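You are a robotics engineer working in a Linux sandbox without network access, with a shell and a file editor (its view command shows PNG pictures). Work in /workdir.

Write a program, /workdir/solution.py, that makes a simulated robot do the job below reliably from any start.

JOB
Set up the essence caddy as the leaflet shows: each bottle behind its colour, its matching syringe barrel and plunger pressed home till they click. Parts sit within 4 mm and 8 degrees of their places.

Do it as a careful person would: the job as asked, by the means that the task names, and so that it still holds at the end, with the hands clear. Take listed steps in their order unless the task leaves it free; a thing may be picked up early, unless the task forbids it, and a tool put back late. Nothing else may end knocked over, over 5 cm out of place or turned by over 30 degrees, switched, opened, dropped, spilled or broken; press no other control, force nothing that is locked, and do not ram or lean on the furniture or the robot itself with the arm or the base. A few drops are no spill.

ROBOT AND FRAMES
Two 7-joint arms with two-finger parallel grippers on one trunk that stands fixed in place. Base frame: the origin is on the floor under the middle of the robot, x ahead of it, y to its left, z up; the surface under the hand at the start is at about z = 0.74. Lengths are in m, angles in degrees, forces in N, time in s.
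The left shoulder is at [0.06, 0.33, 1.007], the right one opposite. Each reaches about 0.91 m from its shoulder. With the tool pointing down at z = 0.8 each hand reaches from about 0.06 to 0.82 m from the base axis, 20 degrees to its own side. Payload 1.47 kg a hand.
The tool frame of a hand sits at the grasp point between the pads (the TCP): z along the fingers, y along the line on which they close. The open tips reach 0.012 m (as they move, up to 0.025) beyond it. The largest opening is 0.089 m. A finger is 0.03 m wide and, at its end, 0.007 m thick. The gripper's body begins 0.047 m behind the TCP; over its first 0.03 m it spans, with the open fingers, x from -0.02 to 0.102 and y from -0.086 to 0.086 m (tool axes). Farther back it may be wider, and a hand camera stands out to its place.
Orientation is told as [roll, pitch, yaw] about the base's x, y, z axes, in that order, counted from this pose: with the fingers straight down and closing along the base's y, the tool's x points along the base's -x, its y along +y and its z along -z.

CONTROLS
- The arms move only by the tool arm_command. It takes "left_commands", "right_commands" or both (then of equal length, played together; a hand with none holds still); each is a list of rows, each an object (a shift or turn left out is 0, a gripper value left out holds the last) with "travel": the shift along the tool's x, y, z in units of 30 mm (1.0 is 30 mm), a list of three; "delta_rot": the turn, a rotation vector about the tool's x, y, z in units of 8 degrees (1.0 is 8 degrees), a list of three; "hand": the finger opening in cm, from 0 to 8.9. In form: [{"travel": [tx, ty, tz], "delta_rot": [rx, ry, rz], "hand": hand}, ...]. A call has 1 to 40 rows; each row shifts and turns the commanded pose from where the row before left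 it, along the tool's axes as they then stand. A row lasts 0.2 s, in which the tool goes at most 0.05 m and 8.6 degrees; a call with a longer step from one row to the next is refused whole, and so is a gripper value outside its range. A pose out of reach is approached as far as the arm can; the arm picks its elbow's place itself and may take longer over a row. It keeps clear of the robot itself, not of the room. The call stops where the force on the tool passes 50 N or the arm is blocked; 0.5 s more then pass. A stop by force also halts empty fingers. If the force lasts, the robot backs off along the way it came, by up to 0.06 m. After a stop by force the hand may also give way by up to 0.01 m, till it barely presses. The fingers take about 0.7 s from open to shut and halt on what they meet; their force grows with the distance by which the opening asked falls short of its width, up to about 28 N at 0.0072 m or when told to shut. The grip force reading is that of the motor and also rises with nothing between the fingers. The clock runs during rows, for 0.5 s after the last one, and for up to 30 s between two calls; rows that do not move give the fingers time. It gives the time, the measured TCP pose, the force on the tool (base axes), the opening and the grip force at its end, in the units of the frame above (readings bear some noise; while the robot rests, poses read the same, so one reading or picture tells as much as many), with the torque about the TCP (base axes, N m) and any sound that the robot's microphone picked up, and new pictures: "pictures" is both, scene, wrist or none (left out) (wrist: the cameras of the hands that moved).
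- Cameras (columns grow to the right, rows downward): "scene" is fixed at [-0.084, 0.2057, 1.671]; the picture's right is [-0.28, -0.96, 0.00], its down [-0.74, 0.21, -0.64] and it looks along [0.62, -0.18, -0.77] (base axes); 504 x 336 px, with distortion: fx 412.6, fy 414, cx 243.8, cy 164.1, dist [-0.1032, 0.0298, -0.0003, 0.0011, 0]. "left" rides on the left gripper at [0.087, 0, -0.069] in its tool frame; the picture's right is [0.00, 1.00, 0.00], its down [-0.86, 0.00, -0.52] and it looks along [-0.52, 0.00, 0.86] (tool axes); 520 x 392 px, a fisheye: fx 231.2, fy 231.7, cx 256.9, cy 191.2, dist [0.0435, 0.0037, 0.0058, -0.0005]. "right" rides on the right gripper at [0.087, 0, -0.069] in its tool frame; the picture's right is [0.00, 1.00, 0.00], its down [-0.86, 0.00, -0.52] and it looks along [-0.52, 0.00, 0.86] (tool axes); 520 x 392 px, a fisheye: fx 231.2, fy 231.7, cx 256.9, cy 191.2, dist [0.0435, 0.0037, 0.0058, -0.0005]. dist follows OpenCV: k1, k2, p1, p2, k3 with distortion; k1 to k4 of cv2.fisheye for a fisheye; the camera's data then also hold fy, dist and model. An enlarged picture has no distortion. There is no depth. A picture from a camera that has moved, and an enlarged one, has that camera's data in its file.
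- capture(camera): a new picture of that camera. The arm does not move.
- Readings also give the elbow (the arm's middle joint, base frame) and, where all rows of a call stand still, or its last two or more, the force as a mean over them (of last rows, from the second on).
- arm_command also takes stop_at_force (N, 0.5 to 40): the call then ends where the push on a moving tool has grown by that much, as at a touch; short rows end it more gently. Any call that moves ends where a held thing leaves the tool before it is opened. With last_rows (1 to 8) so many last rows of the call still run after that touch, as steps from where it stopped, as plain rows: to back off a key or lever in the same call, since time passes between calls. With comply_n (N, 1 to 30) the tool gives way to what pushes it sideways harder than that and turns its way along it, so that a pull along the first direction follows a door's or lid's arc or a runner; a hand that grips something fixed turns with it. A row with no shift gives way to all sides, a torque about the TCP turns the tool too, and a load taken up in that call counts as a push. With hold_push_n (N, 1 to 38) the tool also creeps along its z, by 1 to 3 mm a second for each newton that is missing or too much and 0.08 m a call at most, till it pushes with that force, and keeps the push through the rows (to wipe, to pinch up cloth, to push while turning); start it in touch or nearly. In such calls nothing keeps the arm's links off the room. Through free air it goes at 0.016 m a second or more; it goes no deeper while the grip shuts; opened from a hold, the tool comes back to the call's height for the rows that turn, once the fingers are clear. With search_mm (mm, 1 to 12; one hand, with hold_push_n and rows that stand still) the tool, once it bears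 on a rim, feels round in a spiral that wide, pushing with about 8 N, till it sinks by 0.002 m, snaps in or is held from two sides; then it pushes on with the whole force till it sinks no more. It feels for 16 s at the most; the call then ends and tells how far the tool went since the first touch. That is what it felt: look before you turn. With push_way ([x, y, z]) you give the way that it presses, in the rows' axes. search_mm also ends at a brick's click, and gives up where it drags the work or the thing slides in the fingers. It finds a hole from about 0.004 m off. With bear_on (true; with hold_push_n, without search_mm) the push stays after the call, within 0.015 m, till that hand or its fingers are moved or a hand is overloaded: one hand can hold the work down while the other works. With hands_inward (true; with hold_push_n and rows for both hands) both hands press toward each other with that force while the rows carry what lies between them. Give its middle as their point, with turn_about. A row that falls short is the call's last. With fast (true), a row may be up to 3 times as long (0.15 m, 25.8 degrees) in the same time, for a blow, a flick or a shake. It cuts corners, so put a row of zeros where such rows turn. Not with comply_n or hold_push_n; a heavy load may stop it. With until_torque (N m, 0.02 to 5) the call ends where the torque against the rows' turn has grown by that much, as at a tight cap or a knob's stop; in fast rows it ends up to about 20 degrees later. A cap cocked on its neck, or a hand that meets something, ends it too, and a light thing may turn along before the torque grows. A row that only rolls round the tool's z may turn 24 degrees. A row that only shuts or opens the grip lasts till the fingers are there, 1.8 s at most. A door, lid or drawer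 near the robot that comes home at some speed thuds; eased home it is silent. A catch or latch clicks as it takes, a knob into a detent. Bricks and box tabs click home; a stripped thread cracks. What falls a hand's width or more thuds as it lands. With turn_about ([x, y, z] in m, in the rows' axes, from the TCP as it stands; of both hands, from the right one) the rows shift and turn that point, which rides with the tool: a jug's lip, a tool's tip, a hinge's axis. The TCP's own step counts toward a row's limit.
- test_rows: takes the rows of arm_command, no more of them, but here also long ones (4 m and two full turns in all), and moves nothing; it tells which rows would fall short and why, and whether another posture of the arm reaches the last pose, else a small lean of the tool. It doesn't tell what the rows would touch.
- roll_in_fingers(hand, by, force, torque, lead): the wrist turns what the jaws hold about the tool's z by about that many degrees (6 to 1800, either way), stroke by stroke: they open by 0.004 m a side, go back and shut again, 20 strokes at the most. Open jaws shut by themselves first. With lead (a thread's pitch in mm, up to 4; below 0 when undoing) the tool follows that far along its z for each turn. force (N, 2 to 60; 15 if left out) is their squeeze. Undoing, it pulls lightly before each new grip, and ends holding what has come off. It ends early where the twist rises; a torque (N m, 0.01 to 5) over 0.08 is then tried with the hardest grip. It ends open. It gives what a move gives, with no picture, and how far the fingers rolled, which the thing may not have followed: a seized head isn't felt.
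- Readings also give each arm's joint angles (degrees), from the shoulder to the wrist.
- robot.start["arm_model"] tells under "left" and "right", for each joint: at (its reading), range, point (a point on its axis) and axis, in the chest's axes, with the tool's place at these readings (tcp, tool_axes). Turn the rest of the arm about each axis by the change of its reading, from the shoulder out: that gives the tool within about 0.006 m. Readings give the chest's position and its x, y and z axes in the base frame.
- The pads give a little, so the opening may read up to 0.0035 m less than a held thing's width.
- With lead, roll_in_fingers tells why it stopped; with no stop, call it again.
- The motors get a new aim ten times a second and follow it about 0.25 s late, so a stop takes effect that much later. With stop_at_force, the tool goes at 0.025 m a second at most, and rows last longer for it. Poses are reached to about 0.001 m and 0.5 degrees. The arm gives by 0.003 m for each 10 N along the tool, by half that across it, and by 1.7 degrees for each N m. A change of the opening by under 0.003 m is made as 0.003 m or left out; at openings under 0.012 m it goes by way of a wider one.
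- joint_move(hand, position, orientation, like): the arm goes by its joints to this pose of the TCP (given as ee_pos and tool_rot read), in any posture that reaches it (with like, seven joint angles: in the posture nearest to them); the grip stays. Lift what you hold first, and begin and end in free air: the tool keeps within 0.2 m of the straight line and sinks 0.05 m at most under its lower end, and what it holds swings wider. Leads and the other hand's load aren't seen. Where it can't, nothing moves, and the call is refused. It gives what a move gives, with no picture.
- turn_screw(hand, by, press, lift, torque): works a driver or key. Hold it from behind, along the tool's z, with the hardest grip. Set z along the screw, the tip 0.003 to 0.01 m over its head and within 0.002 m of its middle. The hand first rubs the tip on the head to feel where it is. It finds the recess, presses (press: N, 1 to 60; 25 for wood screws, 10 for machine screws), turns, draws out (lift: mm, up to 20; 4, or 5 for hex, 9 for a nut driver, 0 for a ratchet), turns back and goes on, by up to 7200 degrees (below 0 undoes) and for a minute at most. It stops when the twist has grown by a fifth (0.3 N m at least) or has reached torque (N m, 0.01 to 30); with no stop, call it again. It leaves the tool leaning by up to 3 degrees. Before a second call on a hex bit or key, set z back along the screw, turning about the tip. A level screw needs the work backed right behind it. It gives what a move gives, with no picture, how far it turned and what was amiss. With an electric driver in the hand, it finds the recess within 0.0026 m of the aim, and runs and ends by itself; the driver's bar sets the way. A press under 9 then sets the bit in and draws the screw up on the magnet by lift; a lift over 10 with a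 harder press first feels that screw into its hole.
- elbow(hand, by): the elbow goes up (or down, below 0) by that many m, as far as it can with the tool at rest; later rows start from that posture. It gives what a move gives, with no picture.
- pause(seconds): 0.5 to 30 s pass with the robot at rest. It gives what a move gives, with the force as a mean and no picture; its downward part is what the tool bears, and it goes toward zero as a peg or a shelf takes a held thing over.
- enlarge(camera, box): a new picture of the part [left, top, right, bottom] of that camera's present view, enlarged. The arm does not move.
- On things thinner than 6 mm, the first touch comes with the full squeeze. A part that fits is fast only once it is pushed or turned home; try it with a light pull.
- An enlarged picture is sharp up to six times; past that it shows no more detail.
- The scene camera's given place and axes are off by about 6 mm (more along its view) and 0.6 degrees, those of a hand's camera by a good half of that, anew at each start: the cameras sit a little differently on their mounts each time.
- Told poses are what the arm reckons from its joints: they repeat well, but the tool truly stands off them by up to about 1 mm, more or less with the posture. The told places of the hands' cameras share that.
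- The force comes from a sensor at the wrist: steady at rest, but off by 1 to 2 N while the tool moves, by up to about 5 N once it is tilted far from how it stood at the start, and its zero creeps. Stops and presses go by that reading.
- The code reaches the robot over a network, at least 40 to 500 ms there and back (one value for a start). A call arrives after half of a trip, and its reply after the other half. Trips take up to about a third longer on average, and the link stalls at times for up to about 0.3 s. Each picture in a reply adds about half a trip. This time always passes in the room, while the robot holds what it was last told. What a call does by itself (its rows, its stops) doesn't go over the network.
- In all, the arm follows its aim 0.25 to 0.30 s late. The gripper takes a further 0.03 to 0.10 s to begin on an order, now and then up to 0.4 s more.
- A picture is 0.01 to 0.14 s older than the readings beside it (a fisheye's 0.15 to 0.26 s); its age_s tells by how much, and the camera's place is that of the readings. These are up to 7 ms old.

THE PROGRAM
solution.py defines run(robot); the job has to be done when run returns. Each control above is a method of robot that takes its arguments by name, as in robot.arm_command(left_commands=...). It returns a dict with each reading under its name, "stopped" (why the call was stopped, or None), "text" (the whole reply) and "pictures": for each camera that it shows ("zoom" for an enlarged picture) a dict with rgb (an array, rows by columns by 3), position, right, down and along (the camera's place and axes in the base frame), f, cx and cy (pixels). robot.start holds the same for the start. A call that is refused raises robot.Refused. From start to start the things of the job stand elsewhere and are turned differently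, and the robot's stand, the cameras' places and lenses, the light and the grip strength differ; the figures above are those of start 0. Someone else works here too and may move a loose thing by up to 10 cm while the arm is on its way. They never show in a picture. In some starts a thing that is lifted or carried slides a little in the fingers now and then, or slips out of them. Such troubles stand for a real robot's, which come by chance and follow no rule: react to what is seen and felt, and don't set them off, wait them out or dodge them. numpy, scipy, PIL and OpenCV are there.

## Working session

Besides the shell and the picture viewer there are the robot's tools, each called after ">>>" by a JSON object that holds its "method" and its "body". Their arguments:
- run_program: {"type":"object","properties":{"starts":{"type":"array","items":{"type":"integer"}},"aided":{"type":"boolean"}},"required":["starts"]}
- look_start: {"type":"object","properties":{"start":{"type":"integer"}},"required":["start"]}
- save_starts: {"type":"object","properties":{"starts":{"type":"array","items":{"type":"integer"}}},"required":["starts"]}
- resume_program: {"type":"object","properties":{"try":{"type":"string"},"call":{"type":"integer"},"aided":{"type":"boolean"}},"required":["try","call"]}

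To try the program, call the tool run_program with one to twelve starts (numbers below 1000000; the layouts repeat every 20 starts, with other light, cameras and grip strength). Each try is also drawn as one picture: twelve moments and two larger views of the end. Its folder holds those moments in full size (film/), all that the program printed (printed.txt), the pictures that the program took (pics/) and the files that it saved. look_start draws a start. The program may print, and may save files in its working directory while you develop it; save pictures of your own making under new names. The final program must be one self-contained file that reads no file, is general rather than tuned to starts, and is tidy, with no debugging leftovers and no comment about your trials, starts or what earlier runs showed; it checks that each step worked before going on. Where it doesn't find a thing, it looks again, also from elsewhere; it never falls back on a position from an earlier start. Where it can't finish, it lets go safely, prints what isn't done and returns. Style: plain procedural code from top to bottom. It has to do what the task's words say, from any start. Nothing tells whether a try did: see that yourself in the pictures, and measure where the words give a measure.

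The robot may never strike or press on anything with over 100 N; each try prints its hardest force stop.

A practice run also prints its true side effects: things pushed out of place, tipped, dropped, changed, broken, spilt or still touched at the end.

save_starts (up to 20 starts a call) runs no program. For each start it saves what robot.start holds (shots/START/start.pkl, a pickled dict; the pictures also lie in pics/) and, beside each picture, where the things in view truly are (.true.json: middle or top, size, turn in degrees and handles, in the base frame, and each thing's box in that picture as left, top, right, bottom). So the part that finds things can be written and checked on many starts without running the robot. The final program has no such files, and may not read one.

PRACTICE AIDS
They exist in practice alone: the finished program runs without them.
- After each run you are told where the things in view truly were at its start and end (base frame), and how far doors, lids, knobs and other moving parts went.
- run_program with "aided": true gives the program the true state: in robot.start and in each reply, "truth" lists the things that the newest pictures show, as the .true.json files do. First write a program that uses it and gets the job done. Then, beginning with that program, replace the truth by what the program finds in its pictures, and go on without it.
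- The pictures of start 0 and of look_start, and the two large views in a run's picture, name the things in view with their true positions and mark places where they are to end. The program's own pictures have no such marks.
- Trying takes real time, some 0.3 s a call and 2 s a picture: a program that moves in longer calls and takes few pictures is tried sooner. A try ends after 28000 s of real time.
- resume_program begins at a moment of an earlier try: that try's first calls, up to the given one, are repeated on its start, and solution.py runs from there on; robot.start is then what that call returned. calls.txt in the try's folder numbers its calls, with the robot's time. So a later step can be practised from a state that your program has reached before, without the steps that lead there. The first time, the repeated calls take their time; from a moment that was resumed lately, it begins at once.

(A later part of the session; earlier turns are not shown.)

>>> {"method": "run_program", "body": {"starts": [2001,2002,2003,2004,2005,2006,2007,2008,2009,2010]}}

```text
start 2001: the program ran to its end; ended at 749 s after 458 calls; force stops 0; side effects: none; picture: runs/042_start2001/film.png
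truly, at the start (base frame, m): marble essence caddy middle [0.437, 0.013, 0.755], turned -88.0 degrees; red essence bottle middle [0.305, 0.227, 0.784], turned -82.0 degrees; blue essence bottle middle [0.441, 0.185, 0.784], turned -57.0 degrees; orange essence bottle middle [0.322, 0.311, 0.784], turned 136.0 degrees; red syringe barrel middle [0.355, -0.186, 0.782], turned -119.0 degrees; red syringe plunger middle [0.401, -0.211, 0.785], turned -119.0 degrees; blue syringe barrel middle [0.333, -0.226, 0.79], turned -119.0 degrees; blue syringe plunger middle [0.423, -0.171, 0.793], turned -119.0 degrees; orange syringe barrel middle [0.378, -0.145, 0.796], turned -119.0 degrees; orange syringe plunger middle [0.378, -0.251, 0.799], turned -119.0 degrees; essence caddy leaflet middle [0.607, -0.019, 0.873], turned -91.0 degrees; syringe block middle [0.378, -0.198, 0.76], turned -119.0 degrees
truly, at the end (base frame, m): marble essence caddy middle [0.437, 0.013, 0.755], turned -88.0 degrees; red essence bottle middle [0.446, 0.085, 0.792], turned -64.0 degrees; blue essence bottle middle [0.449, 0.014, 0.792], turned -57.0 degrees; orange essence bottle middle [0.45, -0.059, 0.792], turned 16.0 degrees; red syringe barrel middle [0.446, 0.085, 0.862], turned -50.0 degrees; red syringe plunger middle [0.446, 0.085, 0.878], turned -57.0 degrees; blue syringe barrel middle [0.449, 0.014, 0.87], turned -28.0 degrees; blue syringe plunger middle [0.449, 0.014, 0.886], turned -93.0 degrees; orange syringe barrel middle [0.45, -0.059, 0.876], turned 161.0 degrees; orange syringe plunger middle [0.45, -0.059, 0.892], turned -149.0 degrees; white spray pump middle [0.455, 0.53, 0.802], turned -90.0 degrees; scrap tray middle [0.345, 0.48, 0.752], turned -90.0 degrees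; pump block middle [0.455, 0.53, 0.786], turned -90.0 degrees; perfume flacon middle [0.44, 0.67, 0.787], turned -90.0 degrees; syringe block middle [0.378, -0.198, 0.76], turned -119.0 degrees
The caddy is set up.

start 2002: the program ran to its end; ended at 764 s after 423 calls; force stops 0; side effects: none; picture: runs/042_start2002/film.png
truly, at the start (base frame, m): marble essence caddy middle [0.364, 0.037, 0.755], turned -84.0 degrees; red essence bottle middle [0.307, 0.218, 0.784], turned 157.0 degrees; blue essence bottle middle [0.383, 0.204, 0.784], turned 70.0 degrees; orange essence bottle middle [0.443, 0.398, 0.784], turned 90.0 degrees; red syringe barrel middle [0.345, -0.185, 0.782], turned -88.0 degrees; red syringe plunger middle [0.397, -0.183, 0.785], turned -88.0 degrees; blue syringe barrel middle [0.347, -0.231, 0.79], turned -88.0 degrees; blue syringe plunger middle [0.395, -0.137, 0.793], turned -88.0 degrees; orange syringe barrel middle [0.343, -0.139, 0.796], turned -88.0 degrees; orange syringe plunger middle [0.399, -0.229, 0.799], turned -88.0 degrees; essence caddy leaflet middle [0.561, 0.06, 0.873], turned -90.0 degrees; syringe block middle [0.371, -0.184, 0.76], turned -88.0 degrees
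truly, at the end (base frame, m): marble essence caddy middle [0.364, 0.037, 0.755], turned -84.0 degrees; red essence bottle middle [0.369, 0.11, 0.792], turned -173.0 degrees; blue essence bottle middle [0.375, 0.038, 0.792], turned 68.0 degrees; orange essence bottle middle [0.382, -0.034, 0.792], turned -20.0 degrees; red syringe barrel middle [0.369, 0.109, 0.862], turned -22.0 degrees; blue syringe barrel middle [0.375, 0.038, 0.87], turned 10.0 degrees; blue syringe plunger middle [0.375, 0.038, 0.886], turned -83.0 degrees; orange syringe barrel middle [0.382, -0.034, 0.876], turned -22.0 degrees; orange syringe plunger middle [0.382, -0.034, 0.892], turned -119.0 degrees; white spray pump middle [0.405, 0.58, 0.802], turned -90.0 degrees; scrap tray middle [0.295, 0.53, 0.752], turned -90.0 degrees; pump block middle [0.405, 0.58, 0.786], turned -90.0 degrees; perfume flacon middle [0.39, 0.72, 0.787], turned -90.0 degrees
The caddy is set up.

start 2003: the program ran to its end; ended at 755 s after 464 calls; force stops 0; side effects: none; picture: runs/042_start2003/film.png
truly, at the start (base frame, m): marble essence caddy middle [0.389, 0.107, 0.755], turned -117.0 degrees; red essence bottle middle [0.326, 0.293, 0.784], turned -80.0 degrees; blue essence bottle middle [0.398, 0.292, 0.784], turned -106.0 degrees; orange essence bottle middle [0.465, 0.396, 0.784], turned 117.0 degrees; red syringe barrel middle [0.31, -0.112, 0.782], turned -82.0 degrees; red syringe plunger middle [0.362, -0.105, 0.785], turned -82.0 degrees; blue syringe barrel middle [0.316, -0.158, 0.79], turned -82.0 degrees; blue syringe plunger middle [0.356, -0.06, 0.793], turned -82.0 degrees; orange syringe barrel middle [0.304, -0.066, 0.796], turned -82.0 degrees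; orange syringe plunger middle [0.368, -0.151, 0.799], turned -82.0 degrees; syringe block middle [0.336, -0.109, 0.76], turned -82.0 degrees; essence caddy leaflet middle [0.612, 0.089, 0.873], turned -89.0 degrees; white spray pump middle [0.455, 0.63, 0.802], turned -90.0 degrees
truly, at the end (base frame, m): marble essence caddy middle [0.389, 0.107, 0.755], turned -117.0 degrees; red essence bottle middle [0.432, 0.165, 0.792], turned -100.0 degrees; blue essence bottle middle [0.398, 0.103, 0.792], turned 173.0 degrees; orange essence bottle middle [0.366, 0.038, 0.792], turned 29.0 degrees; red syringe barrel middle [0.432, 0.165, 0.862], turned -29.0 degrees; red syringe plunger middle [0.432, 0.165, 0.878], turned -92.0 degrees; blue syringe barrel middle [0.398, 0.103, 0.87], turned -2.0 degrees; blue syringe plunger middle [0.398, 0.103, 0.886], turned -25.0 degrees; orange syringe barrel middle [0.366, 0.038, 0.876], turned -28.0 degrees; orange syringe plunger middle [0.366, 0.038, 0.892], turned -7.0 degrees; white spray pump middle [0.455, 0.63, 0.802], turned -90.0 degrees; scrap tray middle [0.345, 0.58, 0.752], turned -90.0 degrees; pump block middle [0.455, 0.63, 0.786], turned -90.0 degrees
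The caddy is set up.

start 2004: the program ran to its end; ended at 699 s after 441 calls; force stops 0; side effects: none; picture: runs/042_start2004/film.png
truly, at the start (base frame, m): marble essence caddy middle [0.456, 0.043, 0.755], turned 71.0 degrees; red essence bottle middle [0.362, 0.265, 0.784], turned -67.0 degrees; blue essence bottle middle [0.441, 0.24, 0.784], turned 149.0 degrees; orange essence bottle middle [0.393, 0.336, 0.784], turned 13.0 degrees; red syringe barrel middle [0.448, -0.169, 0.782], turned -98.0 degrees; red syringe plunger middle [0.5, -0.177, 0.785], turned -98.0 degrees; blue syringe barrel middle [0.442, -0.215, 0.79], turned -98.0 degrees; blue syringe plunger middle [0.507, -0.132, 0.793], turned -98.0 degrees; orange syringe barrel middle [0.455, -0.124, 0.796], turned -98.0 degrees; orange syringe plunger middle [0.493, -0.223, 0.799], turned -98.0 degrees; syringe block middle [0.474, -0.173, 0.76], turned -98.0 degrees; essence caddy leaflet middle [0.653, 0.096, 0.873], turned -89.0 degrees; light switch rocker middle [0.785, 0.1, 1.193], turned to 7.0 degrees (shut -7.0, open 7.0)
truly, at the end (base frame, m): marble essence caddy middle [0.456, 0.043, 0.755], turned 71.0 degrees; red essence bottle middle [0.422, -0.022, 0.792], turned -119.0 degrees; blue essence bottle middle [0.446, 0.047, 0.792], turned 89.0 degrees; orange essence bottle middle [0.469, 0.115, 0.792], turned -41.0 degrees; red syringe barrel middle [0.422, -0.022, 0.862], turned -37.0 degrees; red syringe plunger middle [0.422, -0.022, 0.878], turned -36.0 degrees; blue syringe barrel middle [0.446, 0.047, 0.87], turned -48.0 degrees; blue syringe plunger middle [0.446, 0.047, 0.886], turned -135.0 degrees; orange syringe barrel middle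 [0.469, 0.115, 0.876], turned -21.0 degrees; orange syringe plunger middle [0.469, 0.115, 0.892], turned -37.0 degrees; scrap tray middle [0.395, 0.53, 0.752], turned -90.0 degrees; white spray pump middle [0.505, 0.58, 0.802], turned -90.0 degrees; pump block middle [0.505, 0.58, 0.786], turned -90.0 degrees; perfume flacon middle [0.49, 0.72, 0.787], turned -90.0 degrees
truly, parts that move: light switch rocker turns from -7 (shut) to 7 (open) degrees: 7 at the start, 7 to 7 on the way, 7 at the end
The caddy is set up.

start 2005: the program ran to its end; ended at 854 s after 464 calls; force stops 0; side effects: none; picture: runs/042_start2005/film.png
truly, at the start (base frame, m): marble essence caddy middle [0.462, 0.045, 0.755], turned -98.0 degrees; red essence bottle middle [0.394, 0.256, 0.784], turned -72.0 degrees; blue essence bottle middle [0.465, 0.226, 0.784], turned -75.0 degrees; orange essence bottle middle [0.436, 0.35, 0.784], turned 53.0 degrees; red syringe barrel middle [0.415, -0.161, 0.782], turned -86.0 degrees; red syringe plunger middle [0.467, -0.157, 0.785], turned -86.0 degrees; blue syringe barrel middle [0.418, -0.207, 0.79], turned -86.0 degrees; blue syringe plunger middle [0.463, -0.111, 0.793], turned -86.0 degrees; orange syringe barrel middle [0.412, -0.115, 0.796], turned -86.0 degrees; orange syringe plunger middle [0.47, -0.203, 0.799], turned -86.0 degrees; syringe block middle [0.441, -0.159, 0.76], turned -86.0 degrees; essence caddy leaflet middle [0.645, 0.017, 0.873], turned -88.0 degrees; light switch rocker middle [0.786, 0.1, 1.193], turned to 7.0 degrees (shut -7.0, open 7.0)
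truly, at the end (base frame, m): marble essence caddy middle [0.462, 0.045, 0.755], turned -98.0 degrees; red essence bottle middle [0.483, 0.115, 0.792], turned -72.0 degrees; blue essence bottle middle [0.473, 0.043, 0.792], turned -125.0 degrees; orange essence bottle middle [0.463, -0.028, 0.792], turned -9.0 degrees; red syringe barrel middle [0.483, 0.115, 0.862], turned -56.0 degrees; red syringe plunger middle [0.483, 0.115, 0.878], turned -50.0 degrees; blue syringe barrel middle [0.473, 0.043, 0.87], turned -45.0 degrees; blue syringe plunger middle [0.473, 0.043, 0.886], turned -84.0 degrees; orange syringe barrel middle [0.463, -0.028, 0.876], turned -16.0 degrees; orange syringe plunger middle [0.463, -0.028, 0.892], turned -85.0 degrees; scrap tray middle [0.395, 0.53, 0.752], turned -90.0 degrees; white spray pump middle [0.505, 0.58, 0.802], turned -90.0 degrees; pump block middle [0.505, 0.58, 0.786], turned -90.0 degrees; perfume flacon middle [0.49, 0.72, 0.787], turned -90.0 degrees
truly, parts that move: light switch rocker turns from -7 (shut) to 7 (open) degrees: 7 at the start, 7 to 7 on the way, 7 at the end
The caddy is set up.

start 2006: the program ran to its end; ended at 758 s after 403 calls; force stops 0; side effects: none; picture: runs/042_start2006/film.png
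truly, at the start (base frame, m): marble essence caddy middle [0.376, 0.038, 0.755], turned -86.0 degrees; red essence bottle middle [0.246, 0.117, 0.784], turned 150.0 degrees; blue essence bottle middle [0.377, 0.212, 0.784], turned -37.0 degrees; orange essence bottle middle [0.333, 0.308, 0.784], turned -82.0 degrees; red syringe barrel middle [0.278, -0.17, 0.782], turned -101.0 degrees; red syringe plunger middle [0.329, -0.18, 0.785], turned -101.0 degrees; blue syringe barrel middle [0.269, -0.215, 0.79], turned -101.0 degrees; blue syringe plunger middle [0.338, -0.135, 0.793], turned -101.0 degrees; orange syringe barrel middle [0.287, -0.125, 0.796], turned -101.0 degrees; orange syringe plunger middle [0.32, -0.225, 0.799], turned -101.0 degrees; essence caddy leaflet middle [0.557, 0.045, 0.873], turned -91.0 degrees; syringe block middle [0.304, -0.175, 0.76], turned -101.0 degrees
truly, at the end (base frame, m): marble essence caddy middle [0.376, 0.038, 0.755], turned -86.0 degrees; red essence bottle middle [0.381, 0.112, 0.792], turned 91.0 degrees; blue essence bottle middle [0.387, 0.039, 0.792], turned -37.0 degrees; orange essence bottle middle [0.393, -0.033, 0.792], turned 172.0 degrees; red syringe barrel middle [0.381, 0.112, 0.862], turned 179.0 degrees; blue syringe plunger middle [0.387, 0.039, 0.886], turned -122.0 degrees; orange syringe barrel middle [0.393, -0.033, 0.876], turned -180.0 degrees; orange syringe plunger middle [0.393, -0.033, 0.892], turned -153.0 degrees; white spray pump middle [0.405, 0.58, 0.802], turned -90.0 degrees; scrap tray middle [0.295, 0.53, 0.752], turned -90.0 degrees; pump block middle [0.405, 0.58, 0.786], turned -90.0 degrees; perfume flacon middle [0.39, 0.72, 0.787], turned -90.0 degrees; syringe block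 middle [0.304, -0.175, 0.76], turned -101.0 degrees
The caddy is set up.

start 2007: the program ran to its end; ended at 702 s after 419 calls; force stops 0; side effects: none; picture: runs/042_start2007/film.png
truly, at the start (base frame, m): marble essence caddy middle [0.378, -0.022, 0.755], turned -83.0 degrees; red essence bottle middle [0.313, 0.164, 0.784], turned 125.0 degrees; blue essence bottle middle [0.469, 0.173, 0.784], turned -76.0 degrees; orange essence bottle middle [0.363, 0.286, 0.784], turned -81.0 degrees; red syringe barrel middle [0.34, -0.256, 0.782], turned -62.0 degrees; red syringe plunger middle [0.386, -0.232, 0.785], turned -62.0 degrees; blue syringe barrel middle [0.362, -0.297, 0.79], turned -62.0 degrees; blue syringe plunger middle [0.365, -0.191, 0.793], turned -62.0 degrees; orange syringe barrel middle [0.319, -0.215, 0.796], turned -62.0 degrees; orange syringe plunger middle [0.408, -0.272, 0.799], turned -62.0 degrees; essence caddy leaflet middle [0.555, -0.093, 0.873], turned -90.0 degrees; syringe block middle [0.363, -0.244, 0.76], turned -62.0 degrees; white spray pump middle [0.405, 0.48, 0.802], turned -90.0 degrees; pump block middle [0.405, 0.48, 0.786], turned -90.0 degrees; scrap tray middle [0.295, 0.43, 0.752], turned -90.0 degrees
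truly, at the end (base frame, m): marble essence caddy middle [0.378, -0.022, 0.755], turned -83.0 degrees; red essence bottle middle [0.379, 0.05, 0.792], turned 156.0 degrees; blue essence bottle middle [0.389, -0.022, 0.792], turned -135.0 degrees; orange essence bottle middle [0.399, -0.092, 0.792], turned -72.0 degrees; red syringe barrel middle [0.379, 0.05, 0.862], turned 57.0 degrees; red syringe plunger middle [0.379, 0.05, 0.878], turned 29.0 degrees; blue syringe barrel middle [0.389, -0.022, 0.87], turned 59.0 degrees; blue syringe plunger middle [0.389, -0.022, 0.886], turned 27.0 degrees; orange syringe barrel middle [0.399, -0.092, 0.876], turned -122.0 degrees; orange syringe plunger middle [0.399, -0.092, 0.892], turned 3.0 degrees; white spray pump middle [0.405, 0.48, 0.802], turned -90.0 degrees; pump block middle [0.405, 0.48, 0.786], turned -90.0 degrees; scrap tray middle [0.295, 0.43, 0.752], turned -90.0 degrees; perfume flacon middle [0.39, 0.62, 0.787], turned -90.0 degrees; syringe block middle [0.363, -0.244, 0.76], turned -62.0 degrees; perfume flacon leaflet middle [0.561, 0.62, 0.873], turned -90.0 degrees
The caddy is set up.

start 2008: the program ran to its end; ended at 668 s after 411 calls; force stops 0; side effects: none; picture: runs/042_start2008/film.png
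truly, at the start (base frame, m): marble essence caddy middle [0.549, 0.05, 0.755], turned -83.0 degrees; red essence bottle middle [0.527, 0.296, 0.784], turned -63.0 degrees; blue essence bottle middle [0.527, 0.216, 0.784], turned -101.0 degrees; orange essence bottle middle [0.517, 0.391, 0.784], turned -59.0 degrees; red syringe barrel middle [0.496, -0.169, 0.782], turned -100.0 degrees; red syringe plunger middle [0.548, -0.178, 0.785], turned -100.0 degrees; blue syringe barrel middle [0.489, -0.214, 0.79], turned -100.0 degrees; blue syringe plunger middle [0.555, -0.132, 0.793], turned -100.0 degrees; orange syringe barrel middle [0.504, -0.124, 0.796], turned -100.0 degrees; orange syringe plunger middle [0.54, -0.223, 0.799], turned -100.0 degrees; syringe block middle [0.522, -0.173, 0.76], turned -100.0 degrees; essence caddy leaflet middle [0.743, 0.071, 0.873], turned -92.0 degrees
truly, at the end (base frame, m): marble essence caddy middle [0.549, 0.05, 0.755], turned -83.0 degrees; red essence bottle middle [0.551, 0.123, 0.792], turned -63.0 degrees; blue essence bottle middle [0.559, 0.051, 0.792], turned -101.0 degrees; orange essence bottle middle [0.568, -0.021, 0.792], turned -129.0 degrees; red syringe barrel middle [0.552, 0.123, 0.862], turned -60.0 degrees; red syringe plunger middle [0.552, 0.123, 0.878], turned -85.0 degrees; blue syringe barrel middle [0.559, 0.051, 0.87], turned -13.0 degrees; blue syringe plunger middle [0.559, 0.051, 0.886], turned -106.0 degrees; orange syringe barrel middle [0.568, -0.021, 0.876], turned -29.0 degrees; orange syringe plunger middle [0.568, -0.021, 0.892], turned -101.0 degrees; scrap tray middle [0.495, 0.53, 0.752], turned -90.0 degrees; white spray pump middle [0.605, 0.58, 0.802], turned -90.0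 degrees
truly, parts that move: light switch rocker turns from -7 (shut) to 7 (open) degrees: 7 at the start, 7 to 7 on the way, 7 at the end
The caddy is set up.

start 2009: the program ran to its end; ended at 718 s after 408 calls; force stops 0; side effects: none; picture: runs/042_start2009/film.png
truly, at the start (base frame, m): marble essence caddy middle [0.437, 0.039, 0.755], turned -87.0 degrees; red essence bottle middle [0.366, 0.264, 0.784], turned 175.0 degrees; blue essence bottle middle [0.437, 0.205, 0.784], turned -162.0 degrees; orange essence bottle middle [0.433, 0.328, 0.784], turned -89.0 degrees; red syringe barrel middle [0.385, -0.175, 0.782], turned -88.0 degrees; red syringe plunger middle [0.437, -0.173, 0.785], turned -88.0 degrees; blue syringe barrel middle [0.387, -0.221, 0.79], turned -88.0 degrees; blue syringe plunger middle [0.436, -0.127, 0.793], turned -88.0 degrees; orange syringe barrel middle [0.384, -0.129, 0.796], turned -88.0 degrees; orange syringe plunger middle [0.439, -0.219, 0.799], turned -88.0 degrees; syringe block middle [0.411, -0.174, 0.76], turned -88.0 degrees; essence caddy leaflet middle [0.661, 0.06, 0.873], turned -90.0 degrees; light switch rocker middle [0.785, 0.1, 1.193], turned to 7.0 degrees (shut -7.0, open 7.0)
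truly, at the end (base frame, m): marble essence caddy middle [0.437, 0.039, 0.755], turned -87.0 degrees; red essence bottle middle [0.443, 0.112, 0.792], turned 99.0 degrees; blue essence bottle middle [0.447, 0.04, 0.792], turned -162.0 degrees; orange essence bottle middle [0.452, -0.032, 0.792], turned -180.0 degrees; red syringe barrel middle [0.443, 0.112, 0.862], turned -38.0 degrees; red syringe plunger middle [0.442, 0.112, 0.878], turned -54.0 degrees; blue syringe barrel middle [0.447, 0.04, 0.87], turned -29.0 degrees; blue syringe plunger middle [0.447, 0.04, 0.886], turned -32.0 degrees; orange syringe barrel middle [0.452, -0.032, 0.876], turned -18.0 degrees; orange syringe plunger middle [0.452, -0.032, 0.892], turned -81.0 degrees; scrap tray middle [0.395, 0.53, 0.752], turned -90.0 degrees; white spray pump middle [0.505, 0.58, 0.802], turned -90.0 degrees; pump block middle [0.505, 0.58, 0.786], turned -90.0 degrees; perfume flacon middle [0.49, 0.72, 0.787], turned -90.0 degrees
truly, parts that move: light switch rocker turns from -7 (shut) to 7 (open) degrees: 7 at the start, 7 to 7 on the way, 7 at the end
The caddy is set up.

start 2010: the program ran to its end; ended at 726 s after 409 calls; force stops 0; side effects: none; picture: runs/042_start2010/film.png
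truly, at the start (base frame, m): marble essence caddy middle [0.338, 0.104, 0.755], turned -112.0 degrees; red essence bottle middle [0.262, 0.283, 0.784], turned -94.0 degrees; blue essence bottle middle [0.338, 0.294, 0.784], turned 64.0 degrees; orange essence bottle middle [0.43, 0.412, 0.784], turned -66.0 degrees; red syringe barrel middle [0.253, -0.125, 0.782], turned -87.0 degrees; red syringe plunger middle [0.305, -0.122, 0.785], turned -87.0 degrees; blue syringe barrel middle [0.255, -0.171, 0.79], turned -87.0 degrees; blue syringe plunger middle [0.302, -0.076, 0.793], turned -87.0 degrees; orange syringe barrel middle [0.251, -0.079, 0.796], turned -87.0 degrees; orange syringe plunger middle [0.307, -0.168, 0.799], turned -87.0 degrees; essence caddy leaflet middle [0.563, 0.107, 0.873], turned -90.0 degrees; syringe block middle [0.279, -0.124, 0.76], turned -87.0 degrees; light switch rocker middle [0.685, 0.15, 1.193], turned to 7.0 degrees (shut -7.0, open 7.0)
truly, at the end (base frame, m): marble essence caddy middle [0.338, 0.104, 0.755], turned -112.0 degrees; red essence bottle middle [0.376, 0.167, 0.792], turned 66.0 degrees; blue essence bottle middle [0.348, 0.1, 0.792], turned -67.0 degrees; orange essence bottle middle [0.322, 0.033, 0.792], turned -137.0 degrees; red syringe barrel middle [0.376, 0.167, 0.862], turned -167.0 degrees; blue syringe barrel middle [0.348, 0.1, 0.87], turned 55.0 degrees; blue syringe plunger middle [0.348, 0.1, 0.886], turned -110.0 degrees; orange syringe barrel middle [0.322, 0.033, 0.876], turned -176.0 degrees; orange syringe plunger middle [0.322, 0.033, 0.892], turned -5.0 degrees; scrap tray middle [0.295, 0.58, 0.752], turned -90.0 degrees; pump block middle [0.405, 0.63, 0.786], turned -90.0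 degrees
truly, parts that move: light switch rocker turns from -7 (shut) to 7 (open) degrees: 7 at the start, 7 to 7 on the way, 7 at the end
The caddy is set up.
```

```bash
cd /workdir; cp look_end.py solution.py; for d in runs/042_start*; do echo $d calls=$(wc -l < $d/calls.txt) parks=$(( $(grep -c joint_move $d/calls.txt) / 2 )) captures=$(grep -c capture $d/calls.txt); done
```

```text
runs/042_start2001 calls=458 parks=14 captures=13
runs/042_start2002 calls=423 parks=13 captures=7
runs/042_start2003 calls=464 parks=14 captures=10
runs/042_start2004 calls=441 parks=14 captures=10
runs/042_start2005 calls=464 parks=15 captures=13
runs/042_start2006 calls=403 parks=13 captures=7
runs/042_start2007 calls=419 parks=13 captures=7
runs/042_start2008 calls=411 parks=13 captures=7
runs/042_start2009 calls=408 parks=13 captures=7
runs/042_start2010 calls=409 parks=13 captures=7
```

>>> {"method": "resume_program", "body": {"try": "042_start2002", "call": 423}}

```text
start 2002: the program ran to its end; ended at 768 s after 2 calls; force stops 0; side effects: none; picture: runs/043_start2002/film.png
truly, at the start (base frame, m): marble essence caddy middle [0.364, 0.037, 0.755], turned -84.0 degrees; red essence bottle middle [0.307, 0.218, 0.784], turned 157.0 degrees; blue essence bottle middle [0.383, 0.204, 0.784], turned 70.0 degrees; orange essence bottle middle [0.443, 0.398, 0.784], turned 90.0 degrees; red syringe barrel middle [0.345, -0.185, 0.782], turned -88.0 degrees; red syringe plunger middle [0.397, -0.183, 0.785], turned -88.0 degrees; blue syringe barrel middle [0.347, -0.231, 0.79], turned -88.0 degrees; blue syringe plunger middle [0.395, -0.137, 0.793], turned -88.0 degrees; orange syringe barrel middle [0.343, -0.139, 0.796], turned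 -88.0 degrees; orange syringe plunger middle [0.399, -0.229, 0.799], turned -88.0 degrees; essence caddy leaflet middle [0.561, 0.06, 0.873], turned -90.0 degrees; syringe block middle [0.371, -0.184, 0.76], turned -88.0 degrees
truly, at the end (base frame, m): marble essence caddy middle [0.364, 0.037, 0.755], turned -84.0 degrees; red essence bottle middle [0.369, 0.11, 0.792], turned -173.0 degrees; blue essence bottle middle [0.375, 0.038, 0.792], turned 68.0 degrees; orange essence bottle middle [0.382, -0.034, 0.792], turned -20.0 degrees; red syringe barrel middle [0.369, 0.109, 0.862], turned -22.0 degrees; red syringe plunger middle [0.369, 0.109, 0.878], turned -33.0 degrees; blue syringe barrel middle [0.375, 0.038, 0.87], turned 10.0 degrees; blue syringe plunger middle [0.375, 0.038, 0.886], turned -83.0 degrees; orange syringe barrel middle [0.382, -0.034, 0.876], turned -22.0 degrees; orange syringe plunger middle [0.382, -0.034, 0.892], turned -119.0 degrees; white spray pump middle [0.405, 0.58, 0.802], turned -90.0 degrees; scrap tray middle [0.295, 0.53, 0.752], turned -90.0 degrees; pump block middle [0.405, 0.58, 0.786], turned -90.0 degrees; essence caddy leaflet middle [0.561, 0.06, 0.873], turned -90.0 degrees; syringe block middle [0.371, -0.184, 0.76], turned -88.0 degrees; perfume flacon middle [0.39, 0.72, 0.787], turned -90.0 degrees
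```

>>> {"method": "resume_program", "body": {"try": "042_start2006", "call": 403}}

```text
start 2006: the program ran to its end; ended at 762 s after 2 calls; force stops 0; side effects: none; picture: runs/044_start2006/film.png
truly, at the start (base frame, m): marble essence caddy middle [0.376, 0.038, 0.755], turned -86.0 degrees; red essence bottle middle [0.246, 0.117, 0.784], turned 150.0 degrees; blue essence bottle middle [0.377, 0.212, 0.784], turned -37.0 degrees; orange essence bottle middle [0.333, 0.308, 0.784], turned -82.0 degrees; red syringe barrel middle [0.278, -0.17, 0.782], turned -101.0 degrees; red syringe plunger middle [0.329, -0.18, 0.785], turned -101.0 degrees; blue syringe barrel middle [0.269, -0.215, 0.79], turned -101.0 degrees; blue syringe plunger middle [0.338, -0.135, 0.793], turned -101.0 degrees; orange syringe barrel middle [0.287, -0.125, 0.796], turned -101.0 degrees; orange syringe plunger middle [0.32, -0.225, 0.799], turned -101.0 degrees; essence caddy leaflet middle [0.557, 0.045, 0.873], turned -91.0 degrees; syringe block middle [0.304, -0.175, 0.76], turned -101.0 degrees
truly, at the end (base frame, m): marble essence caddy middle [0.376, 0.038, 0.755], turned -86.0 degrees; red essence bottle middle [0.381, 0.112, 0.792], turned 91.0 degrees; blue essence bottle middle [0.387, 0.039, 0.792], turned -37.0 degrees; orange essence bottle middle [0.393, -0.033, 0.792], turned 172.0 degrees; red syringe barrel middle [0.381, 0.112, 0.862], turned 179.0 degrees; red syringe plunger middle [0.381, 0.112, 0.878], turned -125.0 degrees; blue syringe barrel middle [0.387, 0.039, 0.87], turned 149.0 degrees; blue syringe plunger middle [0.387, 0.039, 0.886], turned -122.0 degrees; orange syringe barrel middle [0.393, -0.033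, 0.876], turned -180.0 degrees; orange syringe plunger middle [0.393, -0.033, 0.892], turned -153.0 degrees; white spray pump middle [0.405, 0.58, 0.802], turned -90.0 degrees; scrap tray middle [0.295, 0.53, 0.752], turned -90.0 degrees; pump block middle [0.405, 0.58, 0.786], turned -90.0 degrees; essence caddy leaflet middle [0.557, 0.045, 0.873], turned -91.0 degrees; syringe block middle [0.304, -0.175, 0.76], turned -101.0 degrees; perfume flacon middle [0.39, 0.72, 0.787], turned -90.0 degrees
```

>>> {"method": "resume_program", "body": {"try": "042_start2010", "call": 409}}

```text
start 2010: the program ran to its end; ended at 729 s after 2 calls; force stops 0; side effects: none; picture: runs/045_start2010/film.png
truly, at the start (base frame, m): marble essence caddy middle [0.338, 0.104, 0.755], turned -112.0 degrees; red essence bottle middle [0.262, 0.283, 0.784], turned -94.0 degrees; blue essence bottle middle [0.338, 0.294, 0.784], turned 64.0 degrees; orange essence bottle middle [0.43, 0.412, 0.784], turned -66.0 degrees; red syringe barrel middle [0.253, -0.125, 0.782], turned -87.0 degrees; red syringe plunger middle [0.305, -0.122, 0.785], turned -87.0 degrees; blue syringe barrel middle [0.255, -0.171, 0.79], turned -87.0 degrees; blue syringe plunger middle [0.302, -0.076, 0.793], turned -87.0 degrees; orange syringe barrel middle [0.251, -0.079, 0.796], turned -87.0 degrees; orange syringe plunger middle [0.307, -0.168, 0.799], turned -87.0 degrees; essence caddy leaflet middle [0.563, 0.107, 0.873], turned -90.0 degrees; syringe block middle [0.279, -0.124, 0.76], turned -87.0 degrees; light switch rocker middle [0.685, 0.15, 1.193], turned to 7.0 degrees (shut -7.0, open 7.0)
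truly, at the end (base frame, m): marble essence caddy middle [0.338, 0.104, 0.755], turned -112.0 degrees; red essence bottle middle [0.376, 0.167, 0.792], turned 66.0 degrees; blue essence bottle middle [0.348, 0.1, 0.792], turned -67.0 degrees; orange essence bottle middle [0.322, 0.033, 0.792], turned -137.0 degrees; red syringe barrel middle [0.376, 0.167, 0.862], turned -167.0 degrees; red syringe plunger middle [0.376, 0.167, 0.878], turned -6.0 degrees; blue syringe barrel middle [0.348, 0.1, 0.87], turned 55.0 degrees; blue syringe plunger middle [0.348, 0.1, 0.886], turned -110.0 degrees; orange syringe barrel middle [0.322, 0.033, 0.876], turned -176.0 degrees; orange syringe plunger middle [0.322, 0.033, 0.892], turned -5.0 degrees; white spray pump middle [0.405, 0.63, 0.802], turned -90.0 degrees; scrap tray middle [0.295, 0.58, 0.752], turned -90.0 degrees; syringe block middle [0.279, -0.124, 0.76], turned -87.0 degrees; pump block middle [0.405, 0.63, 0.786], turned -90.0 degrees; essence caddy leaflet middle [0.563, 0.107, 0.873], turned -90.0 degrees; light switch rocker middle [0.685, 0.15, 1.193], turned to 7.0 degrees (shut -7.0, open 7.0)
truly, parts that move: light switch rocker turns from -7 (shut) to 7 (open) degrees: 7 at the start, 7 to 7 on the way, 7 at the end
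```

```bash
cd /workdir; cp final_v5.py solution.py; cmp solution.py runs/042_start2001/solution.py && echo restored
```

```text
restored
```

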